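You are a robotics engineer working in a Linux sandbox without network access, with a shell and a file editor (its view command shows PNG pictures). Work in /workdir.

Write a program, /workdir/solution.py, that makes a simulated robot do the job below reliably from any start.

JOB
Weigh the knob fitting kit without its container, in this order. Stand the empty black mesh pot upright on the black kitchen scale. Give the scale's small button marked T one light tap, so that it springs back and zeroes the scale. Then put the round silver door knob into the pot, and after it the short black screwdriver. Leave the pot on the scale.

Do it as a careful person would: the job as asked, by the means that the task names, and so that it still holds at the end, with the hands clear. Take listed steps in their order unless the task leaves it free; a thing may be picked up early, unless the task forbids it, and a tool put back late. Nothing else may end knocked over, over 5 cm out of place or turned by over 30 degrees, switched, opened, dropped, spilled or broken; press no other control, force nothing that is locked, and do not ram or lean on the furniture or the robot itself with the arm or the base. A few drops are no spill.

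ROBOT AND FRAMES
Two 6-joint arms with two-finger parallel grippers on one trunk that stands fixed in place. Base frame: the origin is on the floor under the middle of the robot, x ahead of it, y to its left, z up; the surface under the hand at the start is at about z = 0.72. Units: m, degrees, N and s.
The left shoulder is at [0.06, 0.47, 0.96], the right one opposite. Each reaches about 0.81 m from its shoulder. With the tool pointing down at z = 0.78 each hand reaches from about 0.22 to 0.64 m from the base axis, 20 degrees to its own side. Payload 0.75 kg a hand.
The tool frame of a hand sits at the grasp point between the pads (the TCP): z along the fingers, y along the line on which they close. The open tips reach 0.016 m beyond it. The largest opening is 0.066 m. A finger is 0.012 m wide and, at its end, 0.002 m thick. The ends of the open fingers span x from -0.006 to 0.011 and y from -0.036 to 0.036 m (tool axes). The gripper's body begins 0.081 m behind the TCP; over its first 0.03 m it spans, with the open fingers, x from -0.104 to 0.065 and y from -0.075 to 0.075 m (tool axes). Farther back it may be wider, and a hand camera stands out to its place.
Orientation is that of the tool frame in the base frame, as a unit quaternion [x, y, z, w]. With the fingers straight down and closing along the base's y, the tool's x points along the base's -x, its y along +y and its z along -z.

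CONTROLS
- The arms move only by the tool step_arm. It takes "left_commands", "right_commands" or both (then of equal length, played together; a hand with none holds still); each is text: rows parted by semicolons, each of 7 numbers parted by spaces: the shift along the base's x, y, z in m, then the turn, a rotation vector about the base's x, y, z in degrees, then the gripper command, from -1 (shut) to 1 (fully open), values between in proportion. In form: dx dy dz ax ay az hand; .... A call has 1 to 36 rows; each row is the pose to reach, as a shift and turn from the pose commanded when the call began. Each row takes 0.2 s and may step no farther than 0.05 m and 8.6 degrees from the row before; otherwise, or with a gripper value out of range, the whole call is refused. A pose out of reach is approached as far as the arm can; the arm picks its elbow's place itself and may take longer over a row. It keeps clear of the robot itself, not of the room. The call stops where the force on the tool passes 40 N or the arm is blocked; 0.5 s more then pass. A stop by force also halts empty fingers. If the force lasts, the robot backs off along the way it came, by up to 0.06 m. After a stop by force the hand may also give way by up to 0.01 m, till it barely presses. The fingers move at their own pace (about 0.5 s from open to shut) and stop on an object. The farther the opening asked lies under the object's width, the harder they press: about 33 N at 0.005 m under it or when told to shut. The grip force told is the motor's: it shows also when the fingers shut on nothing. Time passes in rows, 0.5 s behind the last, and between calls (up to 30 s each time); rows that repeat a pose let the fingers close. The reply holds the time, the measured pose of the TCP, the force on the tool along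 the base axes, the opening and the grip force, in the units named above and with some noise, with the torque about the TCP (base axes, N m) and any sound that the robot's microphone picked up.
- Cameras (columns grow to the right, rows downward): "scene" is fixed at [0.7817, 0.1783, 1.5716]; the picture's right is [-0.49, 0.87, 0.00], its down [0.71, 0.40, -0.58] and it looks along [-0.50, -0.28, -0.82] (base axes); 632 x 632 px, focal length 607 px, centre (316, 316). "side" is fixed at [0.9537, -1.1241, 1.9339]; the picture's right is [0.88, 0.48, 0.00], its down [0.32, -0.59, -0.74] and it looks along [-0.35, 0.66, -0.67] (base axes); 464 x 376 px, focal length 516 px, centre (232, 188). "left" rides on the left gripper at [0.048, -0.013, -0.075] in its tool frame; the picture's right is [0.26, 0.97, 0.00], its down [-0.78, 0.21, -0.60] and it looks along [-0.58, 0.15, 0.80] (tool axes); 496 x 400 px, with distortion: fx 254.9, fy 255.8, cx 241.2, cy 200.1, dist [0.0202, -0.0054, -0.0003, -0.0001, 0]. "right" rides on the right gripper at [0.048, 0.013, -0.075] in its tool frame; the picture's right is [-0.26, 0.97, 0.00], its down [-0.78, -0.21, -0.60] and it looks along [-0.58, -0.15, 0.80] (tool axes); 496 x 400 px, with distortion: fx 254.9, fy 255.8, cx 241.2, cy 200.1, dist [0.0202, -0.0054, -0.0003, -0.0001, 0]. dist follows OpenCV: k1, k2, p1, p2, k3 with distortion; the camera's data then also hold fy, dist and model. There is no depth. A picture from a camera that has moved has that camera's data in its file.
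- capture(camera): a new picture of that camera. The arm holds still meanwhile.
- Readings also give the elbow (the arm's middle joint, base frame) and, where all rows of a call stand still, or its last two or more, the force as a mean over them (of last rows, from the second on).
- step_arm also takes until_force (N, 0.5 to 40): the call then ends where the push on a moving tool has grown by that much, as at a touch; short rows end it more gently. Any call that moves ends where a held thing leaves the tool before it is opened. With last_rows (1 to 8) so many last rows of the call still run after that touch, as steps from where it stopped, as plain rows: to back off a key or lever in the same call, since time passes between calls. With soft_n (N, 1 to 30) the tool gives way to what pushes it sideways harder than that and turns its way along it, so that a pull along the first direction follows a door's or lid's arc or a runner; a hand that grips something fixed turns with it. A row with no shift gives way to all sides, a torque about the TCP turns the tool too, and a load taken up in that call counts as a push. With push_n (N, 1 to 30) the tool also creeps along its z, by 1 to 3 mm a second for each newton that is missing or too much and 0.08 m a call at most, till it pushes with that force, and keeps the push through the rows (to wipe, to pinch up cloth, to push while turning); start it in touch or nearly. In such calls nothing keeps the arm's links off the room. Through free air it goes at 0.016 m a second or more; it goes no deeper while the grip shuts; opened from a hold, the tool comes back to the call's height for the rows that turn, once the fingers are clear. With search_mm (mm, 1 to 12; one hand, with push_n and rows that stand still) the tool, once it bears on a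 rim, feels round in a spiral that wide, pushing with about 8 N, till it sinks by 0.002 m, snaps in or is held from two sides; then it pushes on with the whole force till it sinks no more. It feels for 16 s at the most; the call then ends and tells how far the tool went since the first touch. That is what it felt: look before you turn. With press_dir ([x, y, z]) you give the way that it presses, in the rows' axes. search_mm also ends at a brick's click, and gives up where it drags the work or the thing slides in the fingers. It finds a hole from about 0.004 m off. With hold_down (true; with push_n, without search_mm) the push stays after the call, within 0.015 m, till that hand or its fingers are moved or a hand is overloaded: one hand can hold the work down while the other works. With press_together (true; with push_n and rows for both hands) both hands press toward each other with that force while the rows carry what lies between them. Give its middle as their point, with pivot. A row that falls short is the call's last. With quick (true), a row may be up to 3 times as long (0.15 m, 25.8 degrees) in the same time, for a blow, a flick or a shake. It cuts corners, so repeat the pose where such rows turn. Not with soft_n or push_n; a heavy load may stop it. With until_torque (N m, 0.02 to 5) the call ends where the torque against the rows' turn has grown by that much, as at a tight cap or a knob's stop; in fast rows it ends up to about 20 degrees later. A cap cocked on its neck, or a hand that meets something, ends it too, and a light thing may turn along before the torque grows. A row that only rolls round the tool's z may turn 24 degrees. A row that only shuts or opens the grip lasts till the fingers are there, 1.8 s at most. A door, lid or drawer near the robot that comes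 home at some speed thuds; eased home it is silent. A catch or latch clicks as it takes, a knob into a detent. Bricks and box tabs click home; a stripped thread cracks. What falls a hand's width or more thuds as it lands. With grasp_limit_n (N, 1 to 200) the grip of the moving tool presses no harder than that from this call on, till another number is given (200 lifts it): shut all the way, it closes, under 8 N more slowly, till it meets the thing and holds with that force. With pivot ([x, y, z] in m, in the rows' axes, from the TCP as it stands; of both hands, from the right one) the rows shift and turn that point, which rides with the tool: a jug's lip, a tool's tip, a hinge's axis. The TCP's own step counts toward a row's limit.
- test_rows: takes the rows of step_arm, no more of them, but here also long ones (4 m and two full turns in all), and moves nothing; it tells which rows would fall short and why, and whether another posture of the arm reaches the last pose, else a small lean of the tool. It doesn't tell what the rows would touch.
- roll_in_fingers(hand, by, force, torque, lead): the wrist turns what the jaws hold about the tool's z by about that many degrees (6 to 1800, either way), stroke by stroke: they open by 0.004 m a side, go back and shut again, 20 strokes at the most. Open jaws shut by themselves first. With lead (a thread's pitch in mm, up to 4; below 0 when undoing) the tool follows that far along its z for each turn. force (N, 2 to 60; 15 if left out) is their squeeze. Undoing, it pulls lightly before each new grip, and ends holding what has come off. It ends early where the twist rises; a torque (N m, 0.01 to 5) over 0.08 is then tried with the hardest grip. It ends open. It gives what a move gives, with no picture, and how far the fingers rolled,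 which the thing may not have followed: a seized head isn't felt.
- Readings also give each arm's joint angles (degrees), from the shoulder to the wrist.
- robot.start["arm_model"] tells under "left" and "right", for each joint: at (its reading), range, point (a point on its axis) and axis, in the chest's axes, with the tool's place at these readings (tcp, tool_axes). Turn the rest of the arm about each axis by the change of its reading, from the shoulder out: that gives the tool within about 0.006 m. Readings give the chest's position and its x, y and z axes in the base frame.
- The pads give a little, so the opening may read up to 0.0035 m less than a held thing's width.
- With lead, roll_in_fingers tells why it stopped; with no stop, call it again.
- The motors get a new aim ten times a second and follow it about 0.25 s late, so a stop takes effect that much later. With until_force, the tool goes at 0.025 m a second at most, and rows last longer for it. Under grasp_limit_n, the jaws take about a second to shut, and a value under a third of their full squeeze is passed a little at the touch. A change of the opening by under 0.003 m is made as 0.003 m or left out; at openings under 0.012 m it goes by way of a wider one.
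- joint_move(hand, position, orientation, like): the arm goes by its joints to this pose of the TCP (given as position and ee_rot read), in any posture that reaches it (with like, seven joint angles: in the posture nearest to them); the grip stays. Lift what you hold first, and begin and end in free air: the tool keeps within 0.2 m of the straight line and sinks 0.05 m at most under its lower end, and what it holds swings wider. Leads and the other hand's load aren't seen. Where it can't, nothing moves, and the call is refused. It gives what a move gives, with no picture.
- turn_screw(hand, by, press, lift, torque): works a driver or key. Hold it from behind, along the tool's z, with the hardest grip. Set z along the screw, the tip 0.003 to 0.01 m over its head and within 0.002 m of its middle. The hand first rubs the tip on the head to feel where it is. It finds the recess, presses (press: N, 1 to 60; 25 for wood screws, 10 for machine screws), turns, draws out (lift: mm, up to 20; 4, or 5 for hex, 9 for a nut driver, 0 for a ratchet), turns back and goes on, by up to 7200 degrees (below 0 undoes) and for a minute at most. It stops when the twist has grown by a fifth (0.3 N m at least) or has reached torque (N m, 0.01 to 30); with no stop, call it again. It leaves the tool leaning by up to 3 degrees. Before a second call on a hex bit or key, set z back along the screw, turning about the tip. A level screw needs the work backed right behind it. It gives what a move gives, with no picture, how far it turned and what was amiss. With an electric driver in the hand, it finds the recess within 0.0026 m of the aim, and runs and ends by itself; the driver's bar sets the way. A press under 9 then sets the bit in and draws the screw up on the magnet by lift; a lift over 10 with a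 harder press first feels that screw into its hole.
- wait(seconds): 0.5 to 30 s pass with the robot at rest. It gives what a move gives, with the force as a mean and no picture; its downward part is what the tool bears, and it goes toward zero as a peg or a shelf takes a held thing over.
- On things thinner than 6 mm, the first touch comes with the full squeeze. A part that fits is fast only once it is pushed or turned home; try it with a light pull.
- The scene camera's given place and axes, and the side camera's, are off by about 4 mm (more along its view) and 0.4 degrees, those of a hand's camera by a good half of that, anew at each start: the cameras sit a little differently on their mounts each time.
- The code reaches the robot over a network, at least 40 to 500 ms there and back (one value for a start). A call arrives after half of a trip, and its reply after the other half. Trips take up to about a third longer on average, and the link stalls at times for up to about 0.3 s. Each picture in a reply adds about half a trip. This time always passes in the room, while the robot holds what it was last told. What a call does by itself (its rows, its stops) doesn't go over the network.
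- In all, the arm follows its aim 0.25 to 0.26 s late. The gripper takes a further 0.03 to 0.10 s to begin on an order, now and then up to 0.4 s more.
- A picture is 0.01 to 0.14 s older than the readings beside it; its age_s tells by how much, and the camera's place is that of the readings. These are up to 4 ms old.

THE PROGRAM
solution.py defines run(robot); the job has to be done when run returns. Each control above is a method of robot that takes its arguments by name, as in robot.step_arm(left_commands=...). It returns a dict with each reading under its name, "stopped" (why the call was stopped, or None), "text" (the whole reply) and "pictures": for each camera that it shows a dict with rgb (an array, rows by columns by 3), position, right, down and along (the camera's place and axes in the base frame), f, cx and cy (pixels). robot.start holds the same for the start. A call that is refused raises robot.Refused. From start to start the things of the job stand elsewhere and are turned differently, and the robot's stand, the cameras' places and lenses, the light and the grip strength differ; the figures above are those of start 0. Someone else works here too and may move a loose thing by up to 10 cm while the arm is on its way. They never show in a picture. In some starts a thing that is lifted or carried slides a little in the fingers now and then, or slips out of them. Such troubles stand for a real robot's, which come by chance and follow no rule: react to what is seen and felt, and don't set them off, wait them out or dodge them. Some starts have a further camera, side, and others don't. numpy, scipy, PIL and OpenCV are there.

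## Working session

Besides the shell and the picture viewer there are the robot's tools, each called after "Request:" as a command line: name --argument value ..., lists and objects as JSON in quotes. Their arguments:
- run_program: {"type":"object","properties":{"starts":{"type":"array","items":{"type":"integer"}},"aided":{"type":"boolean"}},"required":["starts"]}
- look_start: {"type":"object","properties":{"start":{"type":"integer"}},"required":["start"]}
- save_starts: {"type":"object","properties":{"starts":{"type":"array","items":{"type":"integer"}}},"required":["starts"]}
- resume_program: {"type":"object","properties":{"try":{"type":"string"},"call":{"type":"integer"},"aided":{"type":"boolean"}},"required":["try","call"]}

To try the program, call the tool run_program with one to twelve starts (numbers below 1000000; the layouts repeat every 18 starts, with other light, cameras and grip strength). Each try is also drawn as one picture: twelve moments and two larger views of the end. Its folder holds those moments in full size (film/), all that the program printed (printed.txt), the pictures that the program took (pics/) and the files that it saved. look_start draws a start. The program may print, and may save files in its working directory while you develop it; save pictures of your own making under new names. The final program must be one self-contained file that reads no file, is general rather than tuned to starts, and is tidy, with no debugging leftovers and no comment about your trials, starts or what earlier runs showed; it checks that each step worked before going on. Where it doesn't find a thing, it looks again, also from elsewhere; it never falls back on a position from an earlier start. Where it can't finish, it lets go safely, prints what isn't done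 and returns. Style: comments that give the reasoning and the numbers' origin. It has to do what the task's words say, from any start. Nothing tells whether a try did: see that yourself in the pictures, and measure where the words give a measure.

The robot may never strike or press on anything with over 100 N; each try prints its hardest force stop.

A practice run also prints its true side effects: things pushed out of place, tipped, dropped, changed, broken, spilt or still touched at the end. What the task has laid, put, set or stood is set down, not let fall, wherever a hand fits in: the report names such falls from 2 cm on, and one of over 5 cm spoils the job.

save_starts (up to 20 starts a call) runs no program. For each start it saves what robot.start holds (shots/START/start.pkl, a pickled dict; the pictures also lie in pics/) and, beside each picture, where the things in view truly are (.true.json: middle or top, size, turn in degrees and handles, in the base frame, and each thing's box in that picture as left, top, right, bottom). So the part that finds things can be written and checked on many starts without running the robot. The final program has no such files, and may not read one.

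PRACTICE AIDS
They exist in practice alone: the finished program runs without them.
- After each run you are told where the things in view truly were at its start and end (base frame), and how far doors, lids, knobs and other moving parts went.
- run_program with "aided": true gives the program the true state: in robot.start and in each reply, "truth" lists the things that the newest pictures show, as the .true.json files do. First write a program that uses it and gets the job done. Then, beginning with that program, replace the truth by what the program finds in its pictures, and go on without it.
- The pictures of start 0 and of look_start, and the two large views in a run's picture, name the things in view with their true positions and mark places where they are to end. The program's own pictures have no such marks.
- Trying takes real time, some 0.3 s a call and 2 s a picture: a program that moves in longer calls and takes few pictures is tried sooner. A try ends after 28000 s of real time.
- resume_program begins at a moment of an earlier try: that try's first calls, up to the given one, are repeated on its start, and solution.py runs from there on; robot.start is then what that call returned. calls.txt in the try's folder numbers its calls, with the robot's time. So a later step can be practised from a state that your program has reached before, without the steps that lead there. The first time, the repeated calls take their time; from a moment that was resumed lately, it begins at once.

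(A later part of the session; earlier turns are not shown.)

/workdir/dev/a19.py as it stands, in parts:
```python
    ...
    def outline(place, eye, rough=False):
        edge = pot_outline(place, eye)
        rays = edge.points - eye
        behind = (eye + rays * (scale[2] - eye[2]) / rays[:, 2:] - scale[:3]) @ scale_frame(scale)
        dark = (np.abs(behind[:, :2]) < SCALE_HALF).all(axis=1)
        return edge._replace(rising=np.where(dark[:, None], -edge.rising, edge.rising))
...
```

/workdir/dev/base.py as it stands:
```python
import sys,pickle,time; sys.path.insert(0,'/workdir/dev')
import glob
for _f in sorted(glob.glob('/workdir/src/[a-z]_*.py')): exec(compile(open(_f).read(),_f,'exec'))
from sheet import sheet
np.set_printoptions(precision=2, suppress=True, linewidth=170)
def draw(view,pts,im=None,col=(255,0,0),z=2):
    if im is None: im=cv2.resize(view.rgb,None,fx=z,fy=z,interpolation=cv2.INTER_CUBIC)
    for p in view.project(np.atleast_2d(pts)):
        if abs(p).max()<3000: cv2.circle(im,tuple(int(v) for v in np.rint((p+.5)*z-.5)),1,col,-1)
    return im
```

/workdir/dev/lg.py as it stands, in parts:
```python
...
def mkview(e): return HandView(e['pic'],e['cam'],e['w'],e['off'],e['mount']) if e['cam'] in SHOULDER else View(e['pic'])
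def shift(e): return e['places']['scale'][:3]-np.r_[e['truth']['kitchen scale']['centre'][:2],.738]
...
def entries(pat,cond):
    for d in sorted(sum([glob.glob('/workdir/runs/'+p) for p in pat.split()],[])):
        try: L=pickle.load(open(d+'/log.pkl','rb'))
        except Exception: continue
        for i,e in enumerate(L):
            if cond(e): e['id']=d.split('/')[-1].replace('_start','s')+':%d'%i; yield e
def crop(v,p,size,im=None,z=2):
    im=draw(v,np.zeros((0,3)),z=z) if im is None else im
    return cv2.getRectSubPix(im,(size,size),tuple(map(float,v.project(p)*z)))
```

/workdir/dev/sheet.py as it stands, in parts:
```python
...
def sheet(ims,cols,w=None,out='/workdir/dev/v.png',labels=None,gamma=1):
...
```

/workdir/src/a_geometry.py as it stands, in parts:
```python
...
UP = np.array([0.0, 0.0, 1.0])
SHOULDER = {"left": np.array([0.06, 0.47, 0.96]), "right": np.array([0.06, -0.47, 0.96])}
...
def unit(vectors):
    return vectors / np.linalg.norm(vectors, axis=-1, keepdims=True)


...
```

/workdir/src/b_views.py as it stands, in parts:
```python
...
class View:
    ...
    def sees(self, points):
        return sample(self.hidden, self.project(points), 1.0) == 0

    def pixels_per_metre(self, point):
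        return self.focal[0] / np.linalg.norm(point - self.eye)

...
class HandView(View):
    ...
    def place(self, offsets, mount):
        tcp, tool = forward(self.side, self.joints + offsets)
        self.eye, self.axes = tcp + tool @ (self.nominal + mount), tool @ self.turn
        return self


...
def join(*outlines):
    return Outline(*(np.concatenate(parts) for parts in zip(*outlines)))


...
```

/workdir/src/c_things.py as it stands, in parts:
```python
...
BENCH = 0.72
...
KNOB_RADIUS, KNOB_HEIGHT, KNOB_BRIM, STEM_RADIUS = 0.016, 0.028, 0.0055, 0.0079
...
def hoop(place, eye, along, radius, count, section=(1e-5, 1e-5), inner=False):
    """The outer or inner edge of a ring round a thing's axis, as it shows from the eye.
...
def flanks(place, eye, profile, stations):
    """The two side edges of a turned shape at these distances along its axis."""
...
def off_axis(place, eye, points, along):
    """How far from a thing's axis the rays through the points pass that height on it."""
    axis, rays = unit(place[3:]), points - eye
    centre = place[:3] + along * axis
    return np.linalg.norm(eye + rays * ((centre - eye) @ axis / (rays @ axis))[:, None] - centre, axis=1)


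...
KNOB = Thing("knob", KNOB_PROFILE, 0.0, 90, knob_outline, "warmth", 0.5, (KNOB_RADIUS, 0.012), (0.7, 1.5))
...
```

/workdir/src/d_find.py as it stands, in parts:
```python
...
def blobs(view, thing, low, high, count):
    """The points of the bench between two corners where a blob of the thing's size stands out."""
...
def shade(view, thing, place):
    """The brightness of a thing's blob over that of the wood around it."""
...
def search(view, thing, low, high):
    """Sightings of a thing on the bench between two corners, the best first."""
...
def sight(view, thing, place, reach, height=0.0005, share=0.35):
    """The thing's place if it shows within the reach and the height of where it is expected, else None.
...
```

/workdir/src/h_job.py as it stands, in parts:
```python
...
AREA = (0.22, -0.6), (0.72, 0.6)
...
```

Request:
run_program --starts '[1,4,6,9,1018,1032]' --aided true

```text
start 1: the program ran to its end; ended at 307 s after 149 calls; force stops 0; side effects: none; picture: runs/022_start1/film.png
truly, at the start (base frame, m): pen pot middle [0.447, -0.16, 0.769], turned 10.0 degrees; kitchen scale pan top [0.468, 0.0, 0.738], turned -90.0 degrees; kitchen scale tare button middle [0.364, -0.055, 0.739], slid to -0.0 (shut 0.0, open 0.002); spare door knob middle [0.358, 0.274, 0.734], turned -78.0 degrees; stubby screwdriver middle [0.496, 0.202, 0.736], turned 42.0 degrees; kitchen scale middle [0.45, 0.0, 0.729], turned -90.0 degrees
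truly, at the end (base frame, m): pen pot middle [0.47, 0.001, 0.787], turned -24.0 degrees; kitchen scale pan top [0.468, 0.0, 0.738], turned -90.0 degrees; kitchen scale tare button middle [0.364, -0.055, 0.739], slid to -0.0 (shut 0.0, open 0.002); spare door knob middle [0.483, -0.012, 0.756], turned -45.0 degrees; stubby screwdriver middle [0.472, 0.007, 0.781], turned 77.0 degrees; screwdriver battery middle [0.671, 0.41, 0.741], turned 8.0 degrees; cordless screwdriver middle [0.661, 0.486, 0.741], turned 8.0 degrees; left door release clip middle [0.772, -0.515, 0.812], turned to -0.0 degrees (shut 0.0, open 16.0)
truly, parts that move: kitchen scale tare button slides from 0 (shut) to 2 (open) mm: -0 at the start, -0 to -0 on the way, -0 at the end; screwdriver bit holder turns from 0 (shut) to 360 (open) degrees: 0 at the start, 0 to 0 on the way, 0 at the end; left door release clip turns from 0 (shut) to 16 (open) degrees: -0 at the start, -0 to -0 on the way, -0 at the end; screwdriver reverse button slides from 0 (shut) to 3 (open) mm: -0 at the start, -0 to -0 on the way, -0 at the end; screwdriver forward button slides from 0 (shut) to 3 (open) mm: -0 at the start, -0 to -0 on the way, -0 at the end

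start 4: the program ran to its end; ended at 331 s after 153 calls; force stops 0; side effects: none; picture: runs/022_start4/film.png
truly, at the start (base frame, m): pen pot middle [0.549, -0.177, 0.769], turned -118.0 degrees; kitchen scale pan top [0.518, 0.0, 0.738], turned -90.0 degrees; kitchen scale tare button middle [0.414, -0.055, 0.739], slid to -0.0 (shut 0.0, open 0.002); spare door knob middle [0.496, 0.216, 0.734], turned 30.0 degrees; stubby screwdriver middle [0.572, 0.288, 0.736], turned -178.0 degrees; kitchen scale middle [0.5, 0.0, 0.729], turned -90.0 degrees
truly, at the end (base frame, m): pen pot middle [0.507, 0.015, 0.787], turned -145.0 degrees; kitchen scale pan top [0.518, 0.0, 0.738], turned -90.0 degrees; kitchen scale tare button middle [0.414, -0.055, 0.739], slid to -0.0 (shut 0.0, open 0.002); spare door knob middle [0.503, 0.007, 0.756], turned 88.0 degrees; stubby screwdriver middle [0.506, 0.022, 0.782], turned 93.0 degrees; screwdriver reverse button middle [0.707, 0.509, 0.763], slid to -0.0 (shut 0.0, open 0.003); screwdriver battery middle [0.721, 0.41, 0.741], turned 8.0 degrees; screwdriver forward button middle [0.704, 0.53, 0.763], slid to -0.0 (shut 0.0, open 0.003); cordless screwdriver middle [0.71, 0.486, 0.741], turned 8.0 degrees; screwdriver bit holder middle [0.697, 0.58, 0.741], turned to 0.0 degrees (shut 0.0, open 360.0)
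truly, parts that move: kitchen scale tare button slides from 0 (shut) to 2 (open) mm: -0 at the start, -0 to -0 on the way, -0 at the end; screwdriver reverse button slides from 0 (shut) to 3 (open) mm: -0 at the start, -0 to -0 on the way, -0 at the end; screwdriver forward button slides from 0 (shut) to 3 (open) mm: -0 at the start, -0 to -0 on the way, -0 at the end; screwdriver bit holder turns from 0 (shut) to 360 (open) degrees: 0 at the start, 0 to 0 on the way, 0 at the end; left door release clip turns from 0 (shut) to 16 (open) degrees: -0 at the start, -0 to -0 on the way, -0 at the end

start 6: the program ran to its end; ended at 267 s after 122 calls; force stops 0; side effects: none; picture: runs/022_start6/film.png
truly, at the start (base frame, m): pen pot middle [0.435, -0.363, 0.769], turned -102.0 degrees; kitchen scale pan top [0.418, -0.05, 0.738], turned -90.0 degrees; kitchen scale tare button middle [0.314, -0.105, 0.739], slid to -0.0 (shut 0.0, open 0.002); spare door knob middle [0.375, 0.152, 0.734], turned -43.0 degrees; stubby screwdriver middle [0.439, 0.142, 0.736], turned 77.0 degrees; kitchen scale middle [0.4, -0.05, 0.729], turned -90.0 degrees
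truly, at the end (base frame, m): pen pot middle [0.419, -0.054, 0.787], turned -97.0 degrees; kitchen scale pan top [0.418, -0.05, 0.738], turned -90.0 degrees; kitchen scale tare button middle [0.314, -0.105, 0.739], slid to -0.0 (shut 0.0, open 0.002); spare door knob middle [0.369, 0.122, 0.732], turned -17.0 degrees; stubby screwdriver middle [0.439, 0.142, 0.736], turned 77.0 degrees; screwdriver reverse button middle [0.607, 0.458, 0.763], slid to -0.0 (shut 0.0, open 0.003); screwdriver forward button middle [0.604, 0.48, 0.763], slid to -0.0 (shut 0.0, open 0.003); cordless screwdriver middle [0.611, 0.436, 0.741], turned 8.0 degrees; screwdriver battery middle [0.621, 0.36, 0.741], turned 8.0 degrees; screwdriver bit holder middle [0.597, 0.53, 0.741], turned to 0.0 degrees (shut 0.0, open 360.0); padded batten middle [0.7, -0.265, 0.743], turned -89.0 degrees; kitchen scale middle [0.4, -0.05, 0.729], turned -90.0 degrees; left door panel middle [0.696, -0.175, 0.78], turned 1.0 degrees
truly, parts that move: kitchen scale tare button slides from 0 (shut) to 2 (open) mm: -0 at the start, -0 to -0 on the way, -0 at the end; left door release clip turns from 0 (shut) to 16 (open) degrees: -0 at the start, -0 to -0 on the way, -0 at the end; screwdriver reverse button slides from 0 (shut) to 3 (open) mm: -0 at the start, -0 to -0 on the way, -0 at the end; screwdriver forward button slides from 0 (shut) to 3 (open) mm: -0 at the start, -0 to -0 on the way, -0 at the end; screwdriver bit holder turns from 0 (shut) to 360 (open) degrees: 0 at the start, 0 to 0 on the way, 0 at the end
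Not done: putting the knob in, putting the screwdriver in (the knob is nowhere to be seen).

start 9: the program ran to its end; ended at 269 s after 154 calls; force stops 0; side effects: none; picture: runs/022_start9/film.png
truly, at the start (base frame, m): pen pot middle [0.418, -0.283, 0.769], turned -35.0 degrees; kitchen scale pan top [0.468, -0.1, 0.738], turned -90.0 degrees; kitchen scale tare button middle [0.364, -0.155, 0.739], slid to -0.0 (shut 0.0, open 0.002); spare door knob middle [0.523, 0.058, 0.734], turned -23.0 degrees; stubby screwdriver middle [0.479, 0.213, 0.736], turned -133.0 degrees; kitchen scale middle [0.45, -0.1, 0.729], turned -90.0 degrees
truly, at the end (base frame, m): pen pot middle [0.458, -0.086, 0.787], turned -50.0 degrees; kitchen scale pan top [0.468, -0.1, 0.738], turned -90.0 degrees; kitchen scale tare button middle [0.364, -0.155, 0.739], slid to -0.0 (shut 0.0, open 0.002); spare door knob middle [0.463, -0.08, 0.756], turned -33.0 degrees; stubby screwdriver middle [0.453, -0.081, 0.782], turned 112.0 degrees; screwdriver reverse button middle [0.657, 0.408, 0.763], slid to -0.0 (shut 0.0, open 0.003); cordless screwdriver middle [0.661, 0.386, 0.741], turned 8.0 degrees; screwdriver bit holder middle [0.647, 0.48, 0.741], turned to 0.0 degrees (shut 0.0, open 360.0); screwdriver battery middle [0.671, 0.31, 0.741], turned 8.0 degrees; kitchen scale middle [0.45, -0.1, 0.729], turned -90.0 degrees; sponge middle [0.45, 0.74, 0.736]
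truly, parts that move: kitchen scale tare button slides from 0 (shut) to 2 (open) mm: -0 at the start, -0 to -0 on the way, -0 at the end; screwdriver forward button slides from 0 (shut) to 3 (open) mm: -0 at the start, -0 to -0 on the way, -0 at the end; screwdriver reverse button slides from 0 (shut) to 3 (open) mm: -0 at the start, -0 to -0 on the way, -0 at the end; screwdriver bit holder turns from 0 (shut) to 360 (open) degrees: 0 at the start, 0 to 0 on the way, 0 at the end; left door release clip turns from 0 (shut) to 16 (open) degrees: -0 at the start, -0 to -0 on the way, -0 at the end

start 1018: the program ran to its end; ended at 303 s after 149 calls; force stops 0; side effects: none; picture: runs/022_start1018/film.png
truly, at the start (base frame, m): pen pot middle [0.487, -0.345, 0.769], turned 76.0 degrees; kitchen scale pan top [0.468, -0.05, 0.738], turned -90.0 degrees; kitchen scale tare button middle [0.364, -0.105, 0.739], slid to -0.0 (shut 0.0, open 0.002); spare door knob middle [0.346, 0.167, 0.734], turned -121.0 degrees; stubby screwdriver middle [0.495, 0.099, 0.736], turned 42.0 degrees; kitchen scale middle [0.45, -0.05, 0.729], turned -90.0 degrees
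truly, at the end (base frame, m): pen pot middle [0.455, -0.03, 0.787], turned 60.0 degrees; kitchen scale pan top [0.468, -0.05, 0.738], turned -90.0 degrees; kitchen scale tare button middle [0.364, -0.105, 0.739], slid to -0.0 (shut 0.0, open 0.002); spare door knob middle [0.469, -0.044, 0.756], turned -68.0 degrees; stubby screwdriver middle [0.449, -0.03, 0.781], turned 169.0 degrees; cordless screwdriver middle [0.661, 0.436, 0.741], turned 8.0 degrees; screwdriver battery middle [0.671, 0.36, 0.741], turned 8.0 degrees; kitchen scale middle [0.45, -0.05, 0.729], turned -90.0 degrees
truly, parts that move: kitchen scale tare button slides from 0 (shut) to 2 (open) mm: -0 at the start, -0 to -0 on the way, -0 at the end; screwdriver forward button slides from 0 (shut) to 3 (open) mm: -0 at the start, -0 to -0 on the way, -0 at the end; screwdriver reverse button slides from 0 (shut) to 3 (open) mm: -0 at the start, -0 to -0 on the way, -0 at the end; screwdriver bit holder turns from 0 (shut) to 360 (open) degrees: 0 at the start, 0 to 0 on the way, 0 at the end; left door release clip turns from 0 (shut) to 16 (open) degrees: -0 at the start, -0 to -0 on the way, -0 at the end

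start 1032: the program ran to its end; ended at 289 s after 145 calls; force stops 0; side effects: none; picture: runs/022_start1032/film.png
truly, at the start (base frame, m): pen pot middle [0.435, -0.363, 0.769], turned -102.0 degrees; kitchen scale pan top [0.418, -0.05, 0.738], turned -90.0 degrees; kitchen scale tare button middle [0.314, -0.105, 0.739], slid to -0.0 (shut 0.0, open 0.002); spare door knob middle [0.375, 0.152, 0.734], turned -43.0 degrees; stubby screwdriver middle [0.439, 0.142, 0.736], turned 77.0 degrees; kitchen scale middle [0.4, -0.05, 0.729], turned -90.0 degrees
truly, at the end (base frame, m): pen pot middle [0.423, -0.056, 0.787], turned -78.0 degrees; kitchen scale pan top [0.418, -0.05, 0.738], turned -90.0 degrees; kitchen scale tare button middle [0.314, -0.105, 0.739], slid to -0.0 (shut 0.0, open 0.002); spare door knob middle [0.432, -0.051, 0.756], turned 0.0 degrees; stubby screwdriver middle [0.416, -0.058, 0.782], turned 169.0 degrees; cordless screwdriver middle [0.611, 0.436, 0.741], turned 8.0 degrees; screwdriver battery middle [0.621, 0.36, 0.741], turned 8.0 degrees; left door release clip middle [0.722, -0.565, 0.812], turned to -0.0 degrees (shut 0.0, open 16.0); padded batten middle [0.7, -0.265, 0.743], turned -89.0 degrees; kitchen scale middle [0.4, -0.05, 0.729], turned -90.0 degrees; left door panel middle [0.696, -0.175, 0.78], turned 1.0 degrees
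truly, parts that move: kitchen scale tare button slides from 0 (shut) to 2 (open) mm: -0 at the start, -0 to -0 on the way, -0 at the end; screwdriver bit holder turns from 0 (shut) to 360 (open) degrees: 0 at the start, 0 to 0 on the way, 0 at the end; left door release clip turns from 0 (shut) to 16 (open) degrees: -0 at the start, -0 to -0 on the way, -0 at the end; screwdriver reverse button slides from 0 (shut) to 3 (open) mm: -0 at the start, -0 to -0 on the way, -0 at the end; screwdriver forward button slides from 0 (shut) to 3 (open) mm: -0 at the start, -0 to -0 on the way, -0 at the end
```

```bash
cd /workdir && cat > dev/a44.py <<'E'
exec(open('/workdir/dev/lg.py').read())
ims=[];lab=[]
for e in entries(sys.argv[1],lambda e:e['truth'].get('spare door knob',{}).get('tilt',0)>50):
    t=e['truth']['spare door knob']; v=mkview(e); c=np.array(t['centre'])+(shift(e) if e['cam'] in SHOULDER else 0)
    if not v.sees(c[None])[0] or np.linalg.norm(c[:2]-e['truth']['pen pot']['centre'][:2])<.05: continue
    z=8000/v.pixels_per_metre(c)*.5
    ims.append(crop(v,c,260,z=z)); lab.append(e['id'][4:]+e['cam']); last=t
print(last)
sheet(ims,5,260,labels=lab)
E
python3 dev/a44.py '022_*'; grep -A0 "search knob\|sight.*knob" runs/022_start6/o.txt | tail -22 | cut -c1-120
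```

```text
{'name': 'spare door knob', 'centre': [0.369, 0.122, 0.732], 'size': [0.032, 0.032, 0.028], 'yaw': -17.0, 'tilt': 109, 'foot_top_z': [0.708, 0.756]}
100 207.1     search knob s0.51 [ -7.  -19.6   2. ] a0 tilt109 | s0.20 [265.6 296.3   2. ] a0 tilt109 | s0.17 [-8.6  6.6
--
102 211.6     sight NONE knob s0.30 v1.00 [-3.9  3.9  2.5] a0 tilt109 [close_in] 
102 211.6     search knob s0.30 [-1.6  2.6  2. ] a0 tilt109 | s0.24 [  89.2 -325.3    2. ] a0 tilt109 | s0.21 [ 177.6 -4
--
104 216.5     search knob s0.46 [1.8 0.6 2. ] a0 tilt109 | s0.20 [243. 337.   2.] a0 tilt109 | s0.19 [271.4 298.2   2. ]
--
106 220.8     search knob s0.31 [-5.  12.6  2. ] a0 tilt109 | s0.16 [  92.  -299.6    2. ] a0 tilt109 | s0.06 [-110.1  2
--
108 224.0     search knob s0.19 [19.4  7.9  2. ] a0 tilt109 | s0.18 [-114.  -249.5    2. ] a0 tilt109 | s0.07 [-112.8  2
--
110 229.8     search knob s0.28 [239.7 343.5   2. ] a0 tilt109 | s0.18 [264.4 245.1   2. ] a0 tilt109 | s0.13 [238.7 367
--
112 233.4     search knob s0.27 [271.4 280.    2. ] a0 tilt109 | s0.21 [254.1 344.4   2. ] a0 tilt109 | s0.15 [275.2 247
--
115 248.4     search knob s0.28 [104.8 -66.9   2. ] a0 tilt109 | s0.24 [ 47.6 -66.4   2. ] a0 tilt109 | s0.22 [155.9 -94
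--
117 252.1     search knob s0.07 [ 226.3 -547.8    2. ] a0 tilt109 | s0.04 [-116.3 -644.1    2. ] a0 tilt109 | s0.01 [ -8
--
119 256.3     search knob s0.08 [ 216.  -424.4    2. ] a0 tilt109 | s0.06 [ 140.8 -277.6    2. ] a0 tilt109 
--
121 259.4     search knob s0.24 [  27.8 -234.2    2. ] a0 tilt109 | s0.07 [ 141.7 -410.1    2. ] a0 tilt109 | s0.03 [ 22
```

View /workdir/dev/v.png

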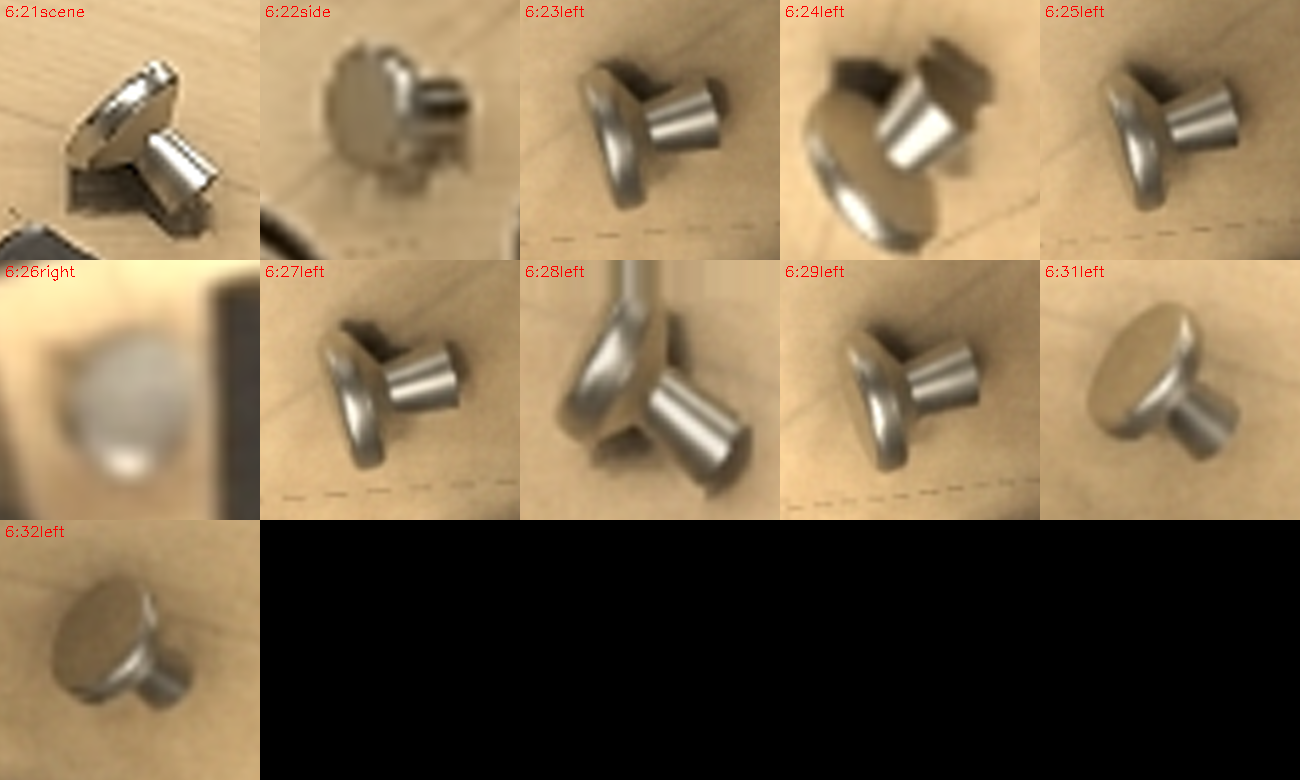

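```bash
cd /workdir && grep -l "left the tool" runs/*/o.txt | while read f; do echo "== $f"; grep -B3 -m1 "STOPPED.*left the tool" $f | cut -c1-130; done 2>/dev/null | head -60
```

```text
== runs/009_start1/o.txt
 93 141.8 pic 33 left measure_load<take<put_in
 93 141.8     refine screwdriver s0.34 v0.29 [-2.   0.8 -2.5] a3 tilt2 
 93 141.8     plan_drop lean 45 fall 12 
 94 144.6 STOPPED travel<put_in stopped in row 5 (left hand): the held thing left the tool; the commanded pose is now the measured
== runs/010_start2/o.txt
 93 131.9 pic 33 left measure_load<take<put_in<attempt
 93 131.9     refine screwdriver s0.36 v0.31 [-0.1  0.2 -0.6] a3 tilt8 
 93 131.9     plan_drop lean 45 fall 12 
 94 134.7 STOPPED travel stopped in row 5 (left hand): the held thing left the tool; the commanded pose is now the measured one
== runs/013_start11/o.txt
101 192.8     grip 0.0 -> 34.3 miss [-0.8  0.8 -2.3] 
102 193.8     follow l 2 rows miss [0.9 0.8 0.4] w34.3 take 
102 193.8     plan_drop lean 57 fall 28 
103 196.3 STOPPED travel<carry<put_in stopped in row 8 (left hand): the held thing left the tool; the commanded pose is now the me
== runs/013_start13/o.txt
 98 201.9     grip 0.0 -> 33.9 miss [ 1.3 -1.7 -0.4] 
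 99 203.1     follow l 2 rows miss [ 1.3 -1.7  3.3] w35.1 take 
 99 203.1     plan_drop lean 57 fall 28 
100 204.4 STOPPED travel<carry<put_in stopped in row 1 (left hand): the held thing left the tool; the commanded pose is now the me
== runs/021_start1024/o.txt
152 315.0     follow l 1 rows miss [ 2.3 -1.6  2.3] w49.8 take 
153 315.9     follow l 1 rows miss [0.8 0.1 1.6] w49.8 take 
154 317.8     grip 0.0 -> 33.7 miss [ 0.2  0.9 -0. ] 
155 319.8 STOPPED take<put_in stopped in row 2 (left hand): the held thing left the tool; the commanded pose is now the measured o
== runs/021_start1032/o.txt
 84 168.4     grip 0.0 -> 14.3 miss [ 0.3 -0.6 -0.4] 
 85 169.4     follow l 2 rows miss [-0.7  0.8 -0.5] w1.3 take 
 85 169.4     plan_drop tip-knob None lean 24 fall 32 
 86 170.5 STOPPED travel<put_in stopped in row 1 (left hand): the held thing left the tool; the commanded pose is now the measured
```

```bash
cd /workdir && cat > dev/a45.py <<'E'
exec(open('/workdir/dev/lg.py').read())
def lying(place,eye,k=.85,up=.25,sec=(.002,.003),rad=.0135,al=.003):
    axis=unit(place[3:])
    prof=np.array([(.012,.005*k),(KNOB_HEIGHT,STEM_RADIUS*k)])
    stem=flanks(place,eye,prof,np.r_[.014:.027:.0015]); 
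    stem=stem._replace(shown=stem.shown&((off_axis(place,eye,stem.points,.003)>KNOB_RADIUS)|((eye-place[:3])@axis>.003)))
    end=hoop(place,eye,KNOB_HEIGHT,STEM_RADIUS,24)
    end=end._replace(shown=(end.rising@axis>.4)&(end.points[:,2]>place[2]+KNOB_HEIGHT*axis[2]))
    P=[stem,end]
    for inner in(False,True):
        h=hoop(place,eye,al,rad,36,sec,inner); out=unit(h.points-place[:3]-al*axis)
        P.append(h._replace(shown=(out@unit(UP+unit(eye-place[:3]))>up)))
    return join(*P)
ims=[];lab=[]
K=dataclasses.replace(KNOB,height=.0163,pitch=-19,outline=lambda p,e,r=False:lying(p,e,**eval('dict(%s)'%sys.argv[2])))
for e in entries(sys.argv[1],lambda e:e['truth'].get('spare door knob',{}).get('tilt',0)>50):
    t=e['truth']['spare door knob']; v=mkview(e); v.scale=e['places']['scale']; c=np.array(t['centre'])+(shift(e) if e['cam'] in SHOULDER else 0)
    if not v.sees(c[None])[0] or np.linalg.norm(c[:2]-e['truth']['pen pot']['centre'][:2])<.05: continue
    z=8000/v.pixels_per_metre(c)*.5
    R=search(v,K,*AREA); good=[s for s in R if np.linalg.norm(s.place[:3]+.014*s.place[3:]-c)<.02]
    im=draw(v,np.zeros((0,3)),z=z)
    if good: s=good[0]; o=K.outline(s.place,v.eye); im=draw(v,o.points[o.shown],im,z=z); print(e['id'],e['cam'],'%.2f'%s.score,(s.place[:3]+.014*s.place[3:]-c)*1e3,'%.0f'%np.degrees(np.arctan2(s.place[4],s.place[3])),[round(x.score,2) for x in R])
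    else: print(e['id'],'none',[round(x.score,2) for x in R])
    ims.append(crop(v,c,260,im,z=z)); lab.append(e['id'][4:]+e['cam'])
sheet(ims,5,260,labels=lab)
E
OMP_NUM_THREADS=1 python3 dev/a45.py '022_start6' ''
```

```text
022s6:21 scene 0.80 [ 0.61  5.37 -0.93] 74 [np.float64(0.8), np.float64(0.76), np.float64(0.6), np.float64(0.32), np.float64(0.32)]
022s6:22 none [np.float64(0.82), np.float64(0.57), np.float64(0.56), np.float64(0.47), np.float64(0.3)]
022s6:23 none [np.float64(0.37), np.float64(0.28), np.float64(0.25), np.float64(0.22), np.float64(0.17)]
022s6:24 left 0.76 [-2.91 -3.56 -0.46] 59 [np.float64(0.76), np.float64(0.67), np.float64(0.66), np.float64(0.54), np.float64(0.46)]
022s6:25 none [np.float64(0.46), np.float64(0.41), np.float64(0.41), np.float64(0.38), np.float64(0.34)]
022s6:26 none [np.float64(0.37), np.float64(0.32), np.float64(0.29), np.float64(0.28), np.float64(0.22)]
022s6:27 none [np.float64(0.59), np.float64(0.51), np.float64(0.4), np.float64(0.4), np.float64(0.35)]
022s6:28 none [np.float64(0.62), np.float64(0.54), np.float64(0.52), np.float64(0.43), np.float64(0.43)]
022s6:29 none [np.float64(0.58), np.float64(0.48), np.float64(0.46), np.float64(0.44), np.float64(0.42)]
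022s6:31 none [np.float64(0.39), np.float64(0.31), np.float64(0.3), np.float64(0.2), np.float64(-0.01)]
022s6:32 none [np.float64(0.53), np.float64(0.5), np.float64(0.42), np.float64(0.19), np.float64(0.01)]
```

View /workdir/dev/v.png

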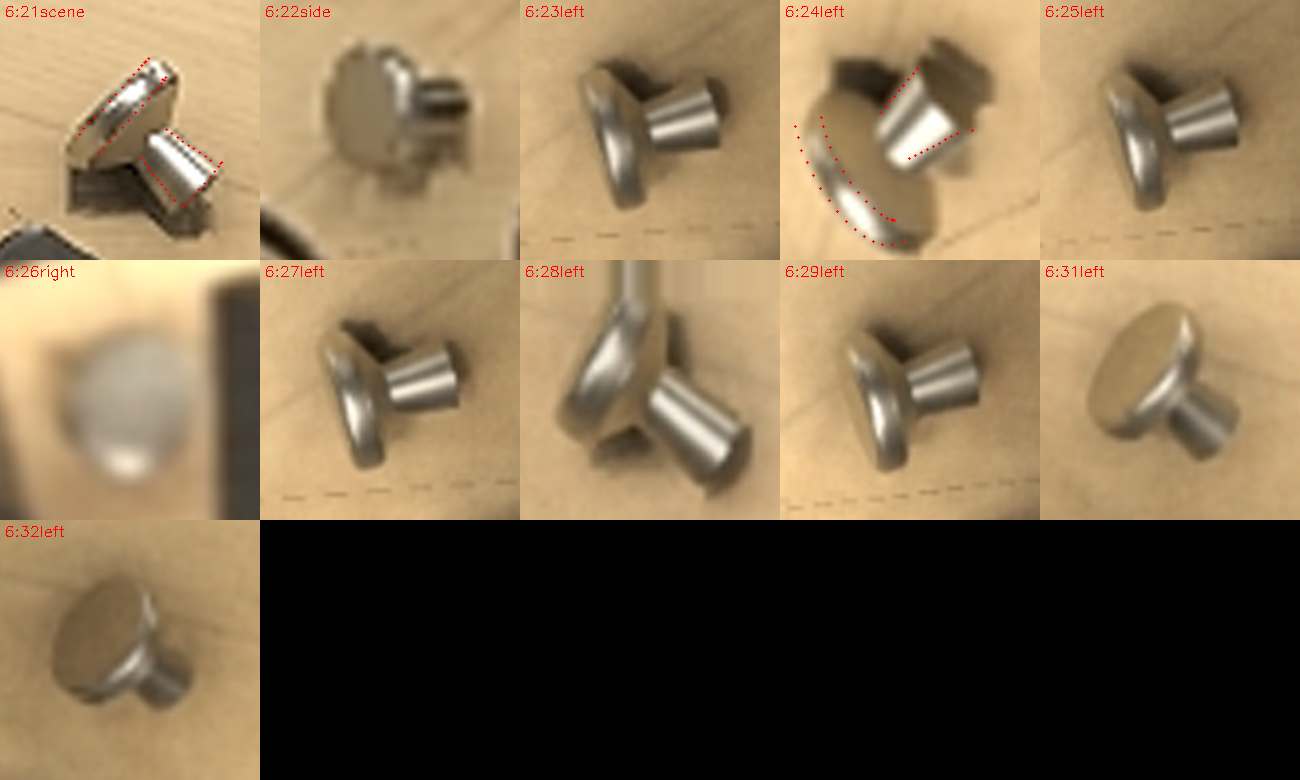

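```bash
cd /workdir && python3 - <<'E'
s=open('dev/a45.py').read()
s=s[:s.index("    R=search")]+'''    p=np.r_[c-.014*K.axis(np.radians(73)),K.axis(np.radians(73))]; p[2]=BENCH+.0163
    RS=[]; r0=refine
    def refine(*a,**k): RS.append(r0(*a,**k)); return RS[-1]
    sight(v,K,p,.01); refine=r0; s=max(RS,key=lambda s:s.score)
    sd=blobs(v,K,*AREA,30); d=np.linalg.norm(sd[:,:2]-p[:2],axis=1)
    R=search(v,K,*AREA)
    print(e['id'],e['cam'],'%.2f'%s.score,(s.place[:3]+.014*s.place[3:]-c)*1e3,'%.0f'%np.degrees(np.arctan2(s.place[4],s.place[3])),'seed',d.argmin(),'%.0f'%(d.min()*1e3),'shade %.2f'%shade(v,K,s.place),[('%.2f'%x.score,*((x.place[:2]-p[:2])*1e3).round().tolist()) for x in R[:3]])
    o=K.outline(s.place,v.eye); im=np.dstack([np.clip(v.images['warmth']*22+20,0,255).astype(np.uint8)]*3); v.rgb=im
    ims.append(crop(v,c,260,draw(v,o.points[o.shown],z=z),z=z)); lab.append(e['id'][4:]+e['cam'])
sheet(ims,6,260,labels=lab)
'''
open('dev/a45.py','w').write(s)
E
OMP_NUM_THREADS=1 python3 dev/a45.py '022_start6' ''
```

```text
022s6:21 scene 0.75 [ 1.41  6.21 -0.28] 70 seed 3 25 shade 0.90 [('0.80', 1.0, 6.0), ('0.76', 1.0, 6.0), ('0.60', -6.0, 14.0)]
022s6:22 side 0.41 [-10.47  10.22  -0.96] 82 seed 7 30 shade 0.82 [('0.82', 216.0, 390.0), ('0.57', 247.0, 328.0), ('0.56', 236.0, 406.0)]
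022s6:23 left 0.82 [-0.39  0.82 -0.75] 64 seed 13 13 shade 0.91 [('0.37', 239.0, 232.0), ('0.28', 194.0, 6.0), ('0.25', 289.0, 207.0)]
022s6:24 left 0.78 [-2.68 -4.29 -0.95] 60 seed 4 13 shade 0.80 [('0.76', -6.0, -2.0), ('0.67', -9.0, 0.0), ('0.66', 4.0, -5.0)]
022s6:25 left 0.81 [-0.33  0.37 -0.79] 64 seed 13 10 shade 0.91 [('0.46', 178.0, 14.0), ('0.41', 178.0, -417.0), ('0.41', 181.0, 32.0)]
022s6:26 right 0.34 [ 5.44 10.37 -0.45] 58 seed 2 12 shade 0.99 [('0.37', 275.0, 447.0), ('0.32', 243.0, 432.0), ('0.29', 259.0, 429.0)]
022s6:27 left 0.83 [-0.33  0.42 -0.78] 65 seed 13 13 shade 0.89 [('0.59', 167.0, -402.0), ('0.51', 183.0, -438.0), ('0.40', 175.0, -430.0)]
022s6:28 left 0.81 [-0.53  1.81 -0.45] 68 seed 9 7 shade 0.77 [('0.62', 269.0, 298.0), ('0.54', 269.0, 314.0), ('0.52', 269.0, 298.0)]
022s6:29 left 0.83 [ 0.33  0.32 -1.21] 65 seed 11 10 shade 0.90 [('0.58', 84.0, -327.0), ('0.48', 83.0, -291.0), ('0.46', 79.0, -287.0)]
022s6:31 left 0.67 [-0.23  1.06 -1.36] 70 seed 9 18 shade 0.88 [('0.39', 82.0, -4.0), ('0.31', 56.0, 33.0), ('0.30', 87.0, -245.0)]
022s6:32 left 0.64 [ 0.19  0.51 -1.67] 69 seed 9 18 shade 0.82 [('0.53', 174.0, -176.0), ('0.50', 175.0, -185.0), ('0.42', 171.0, -197.0)]
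```

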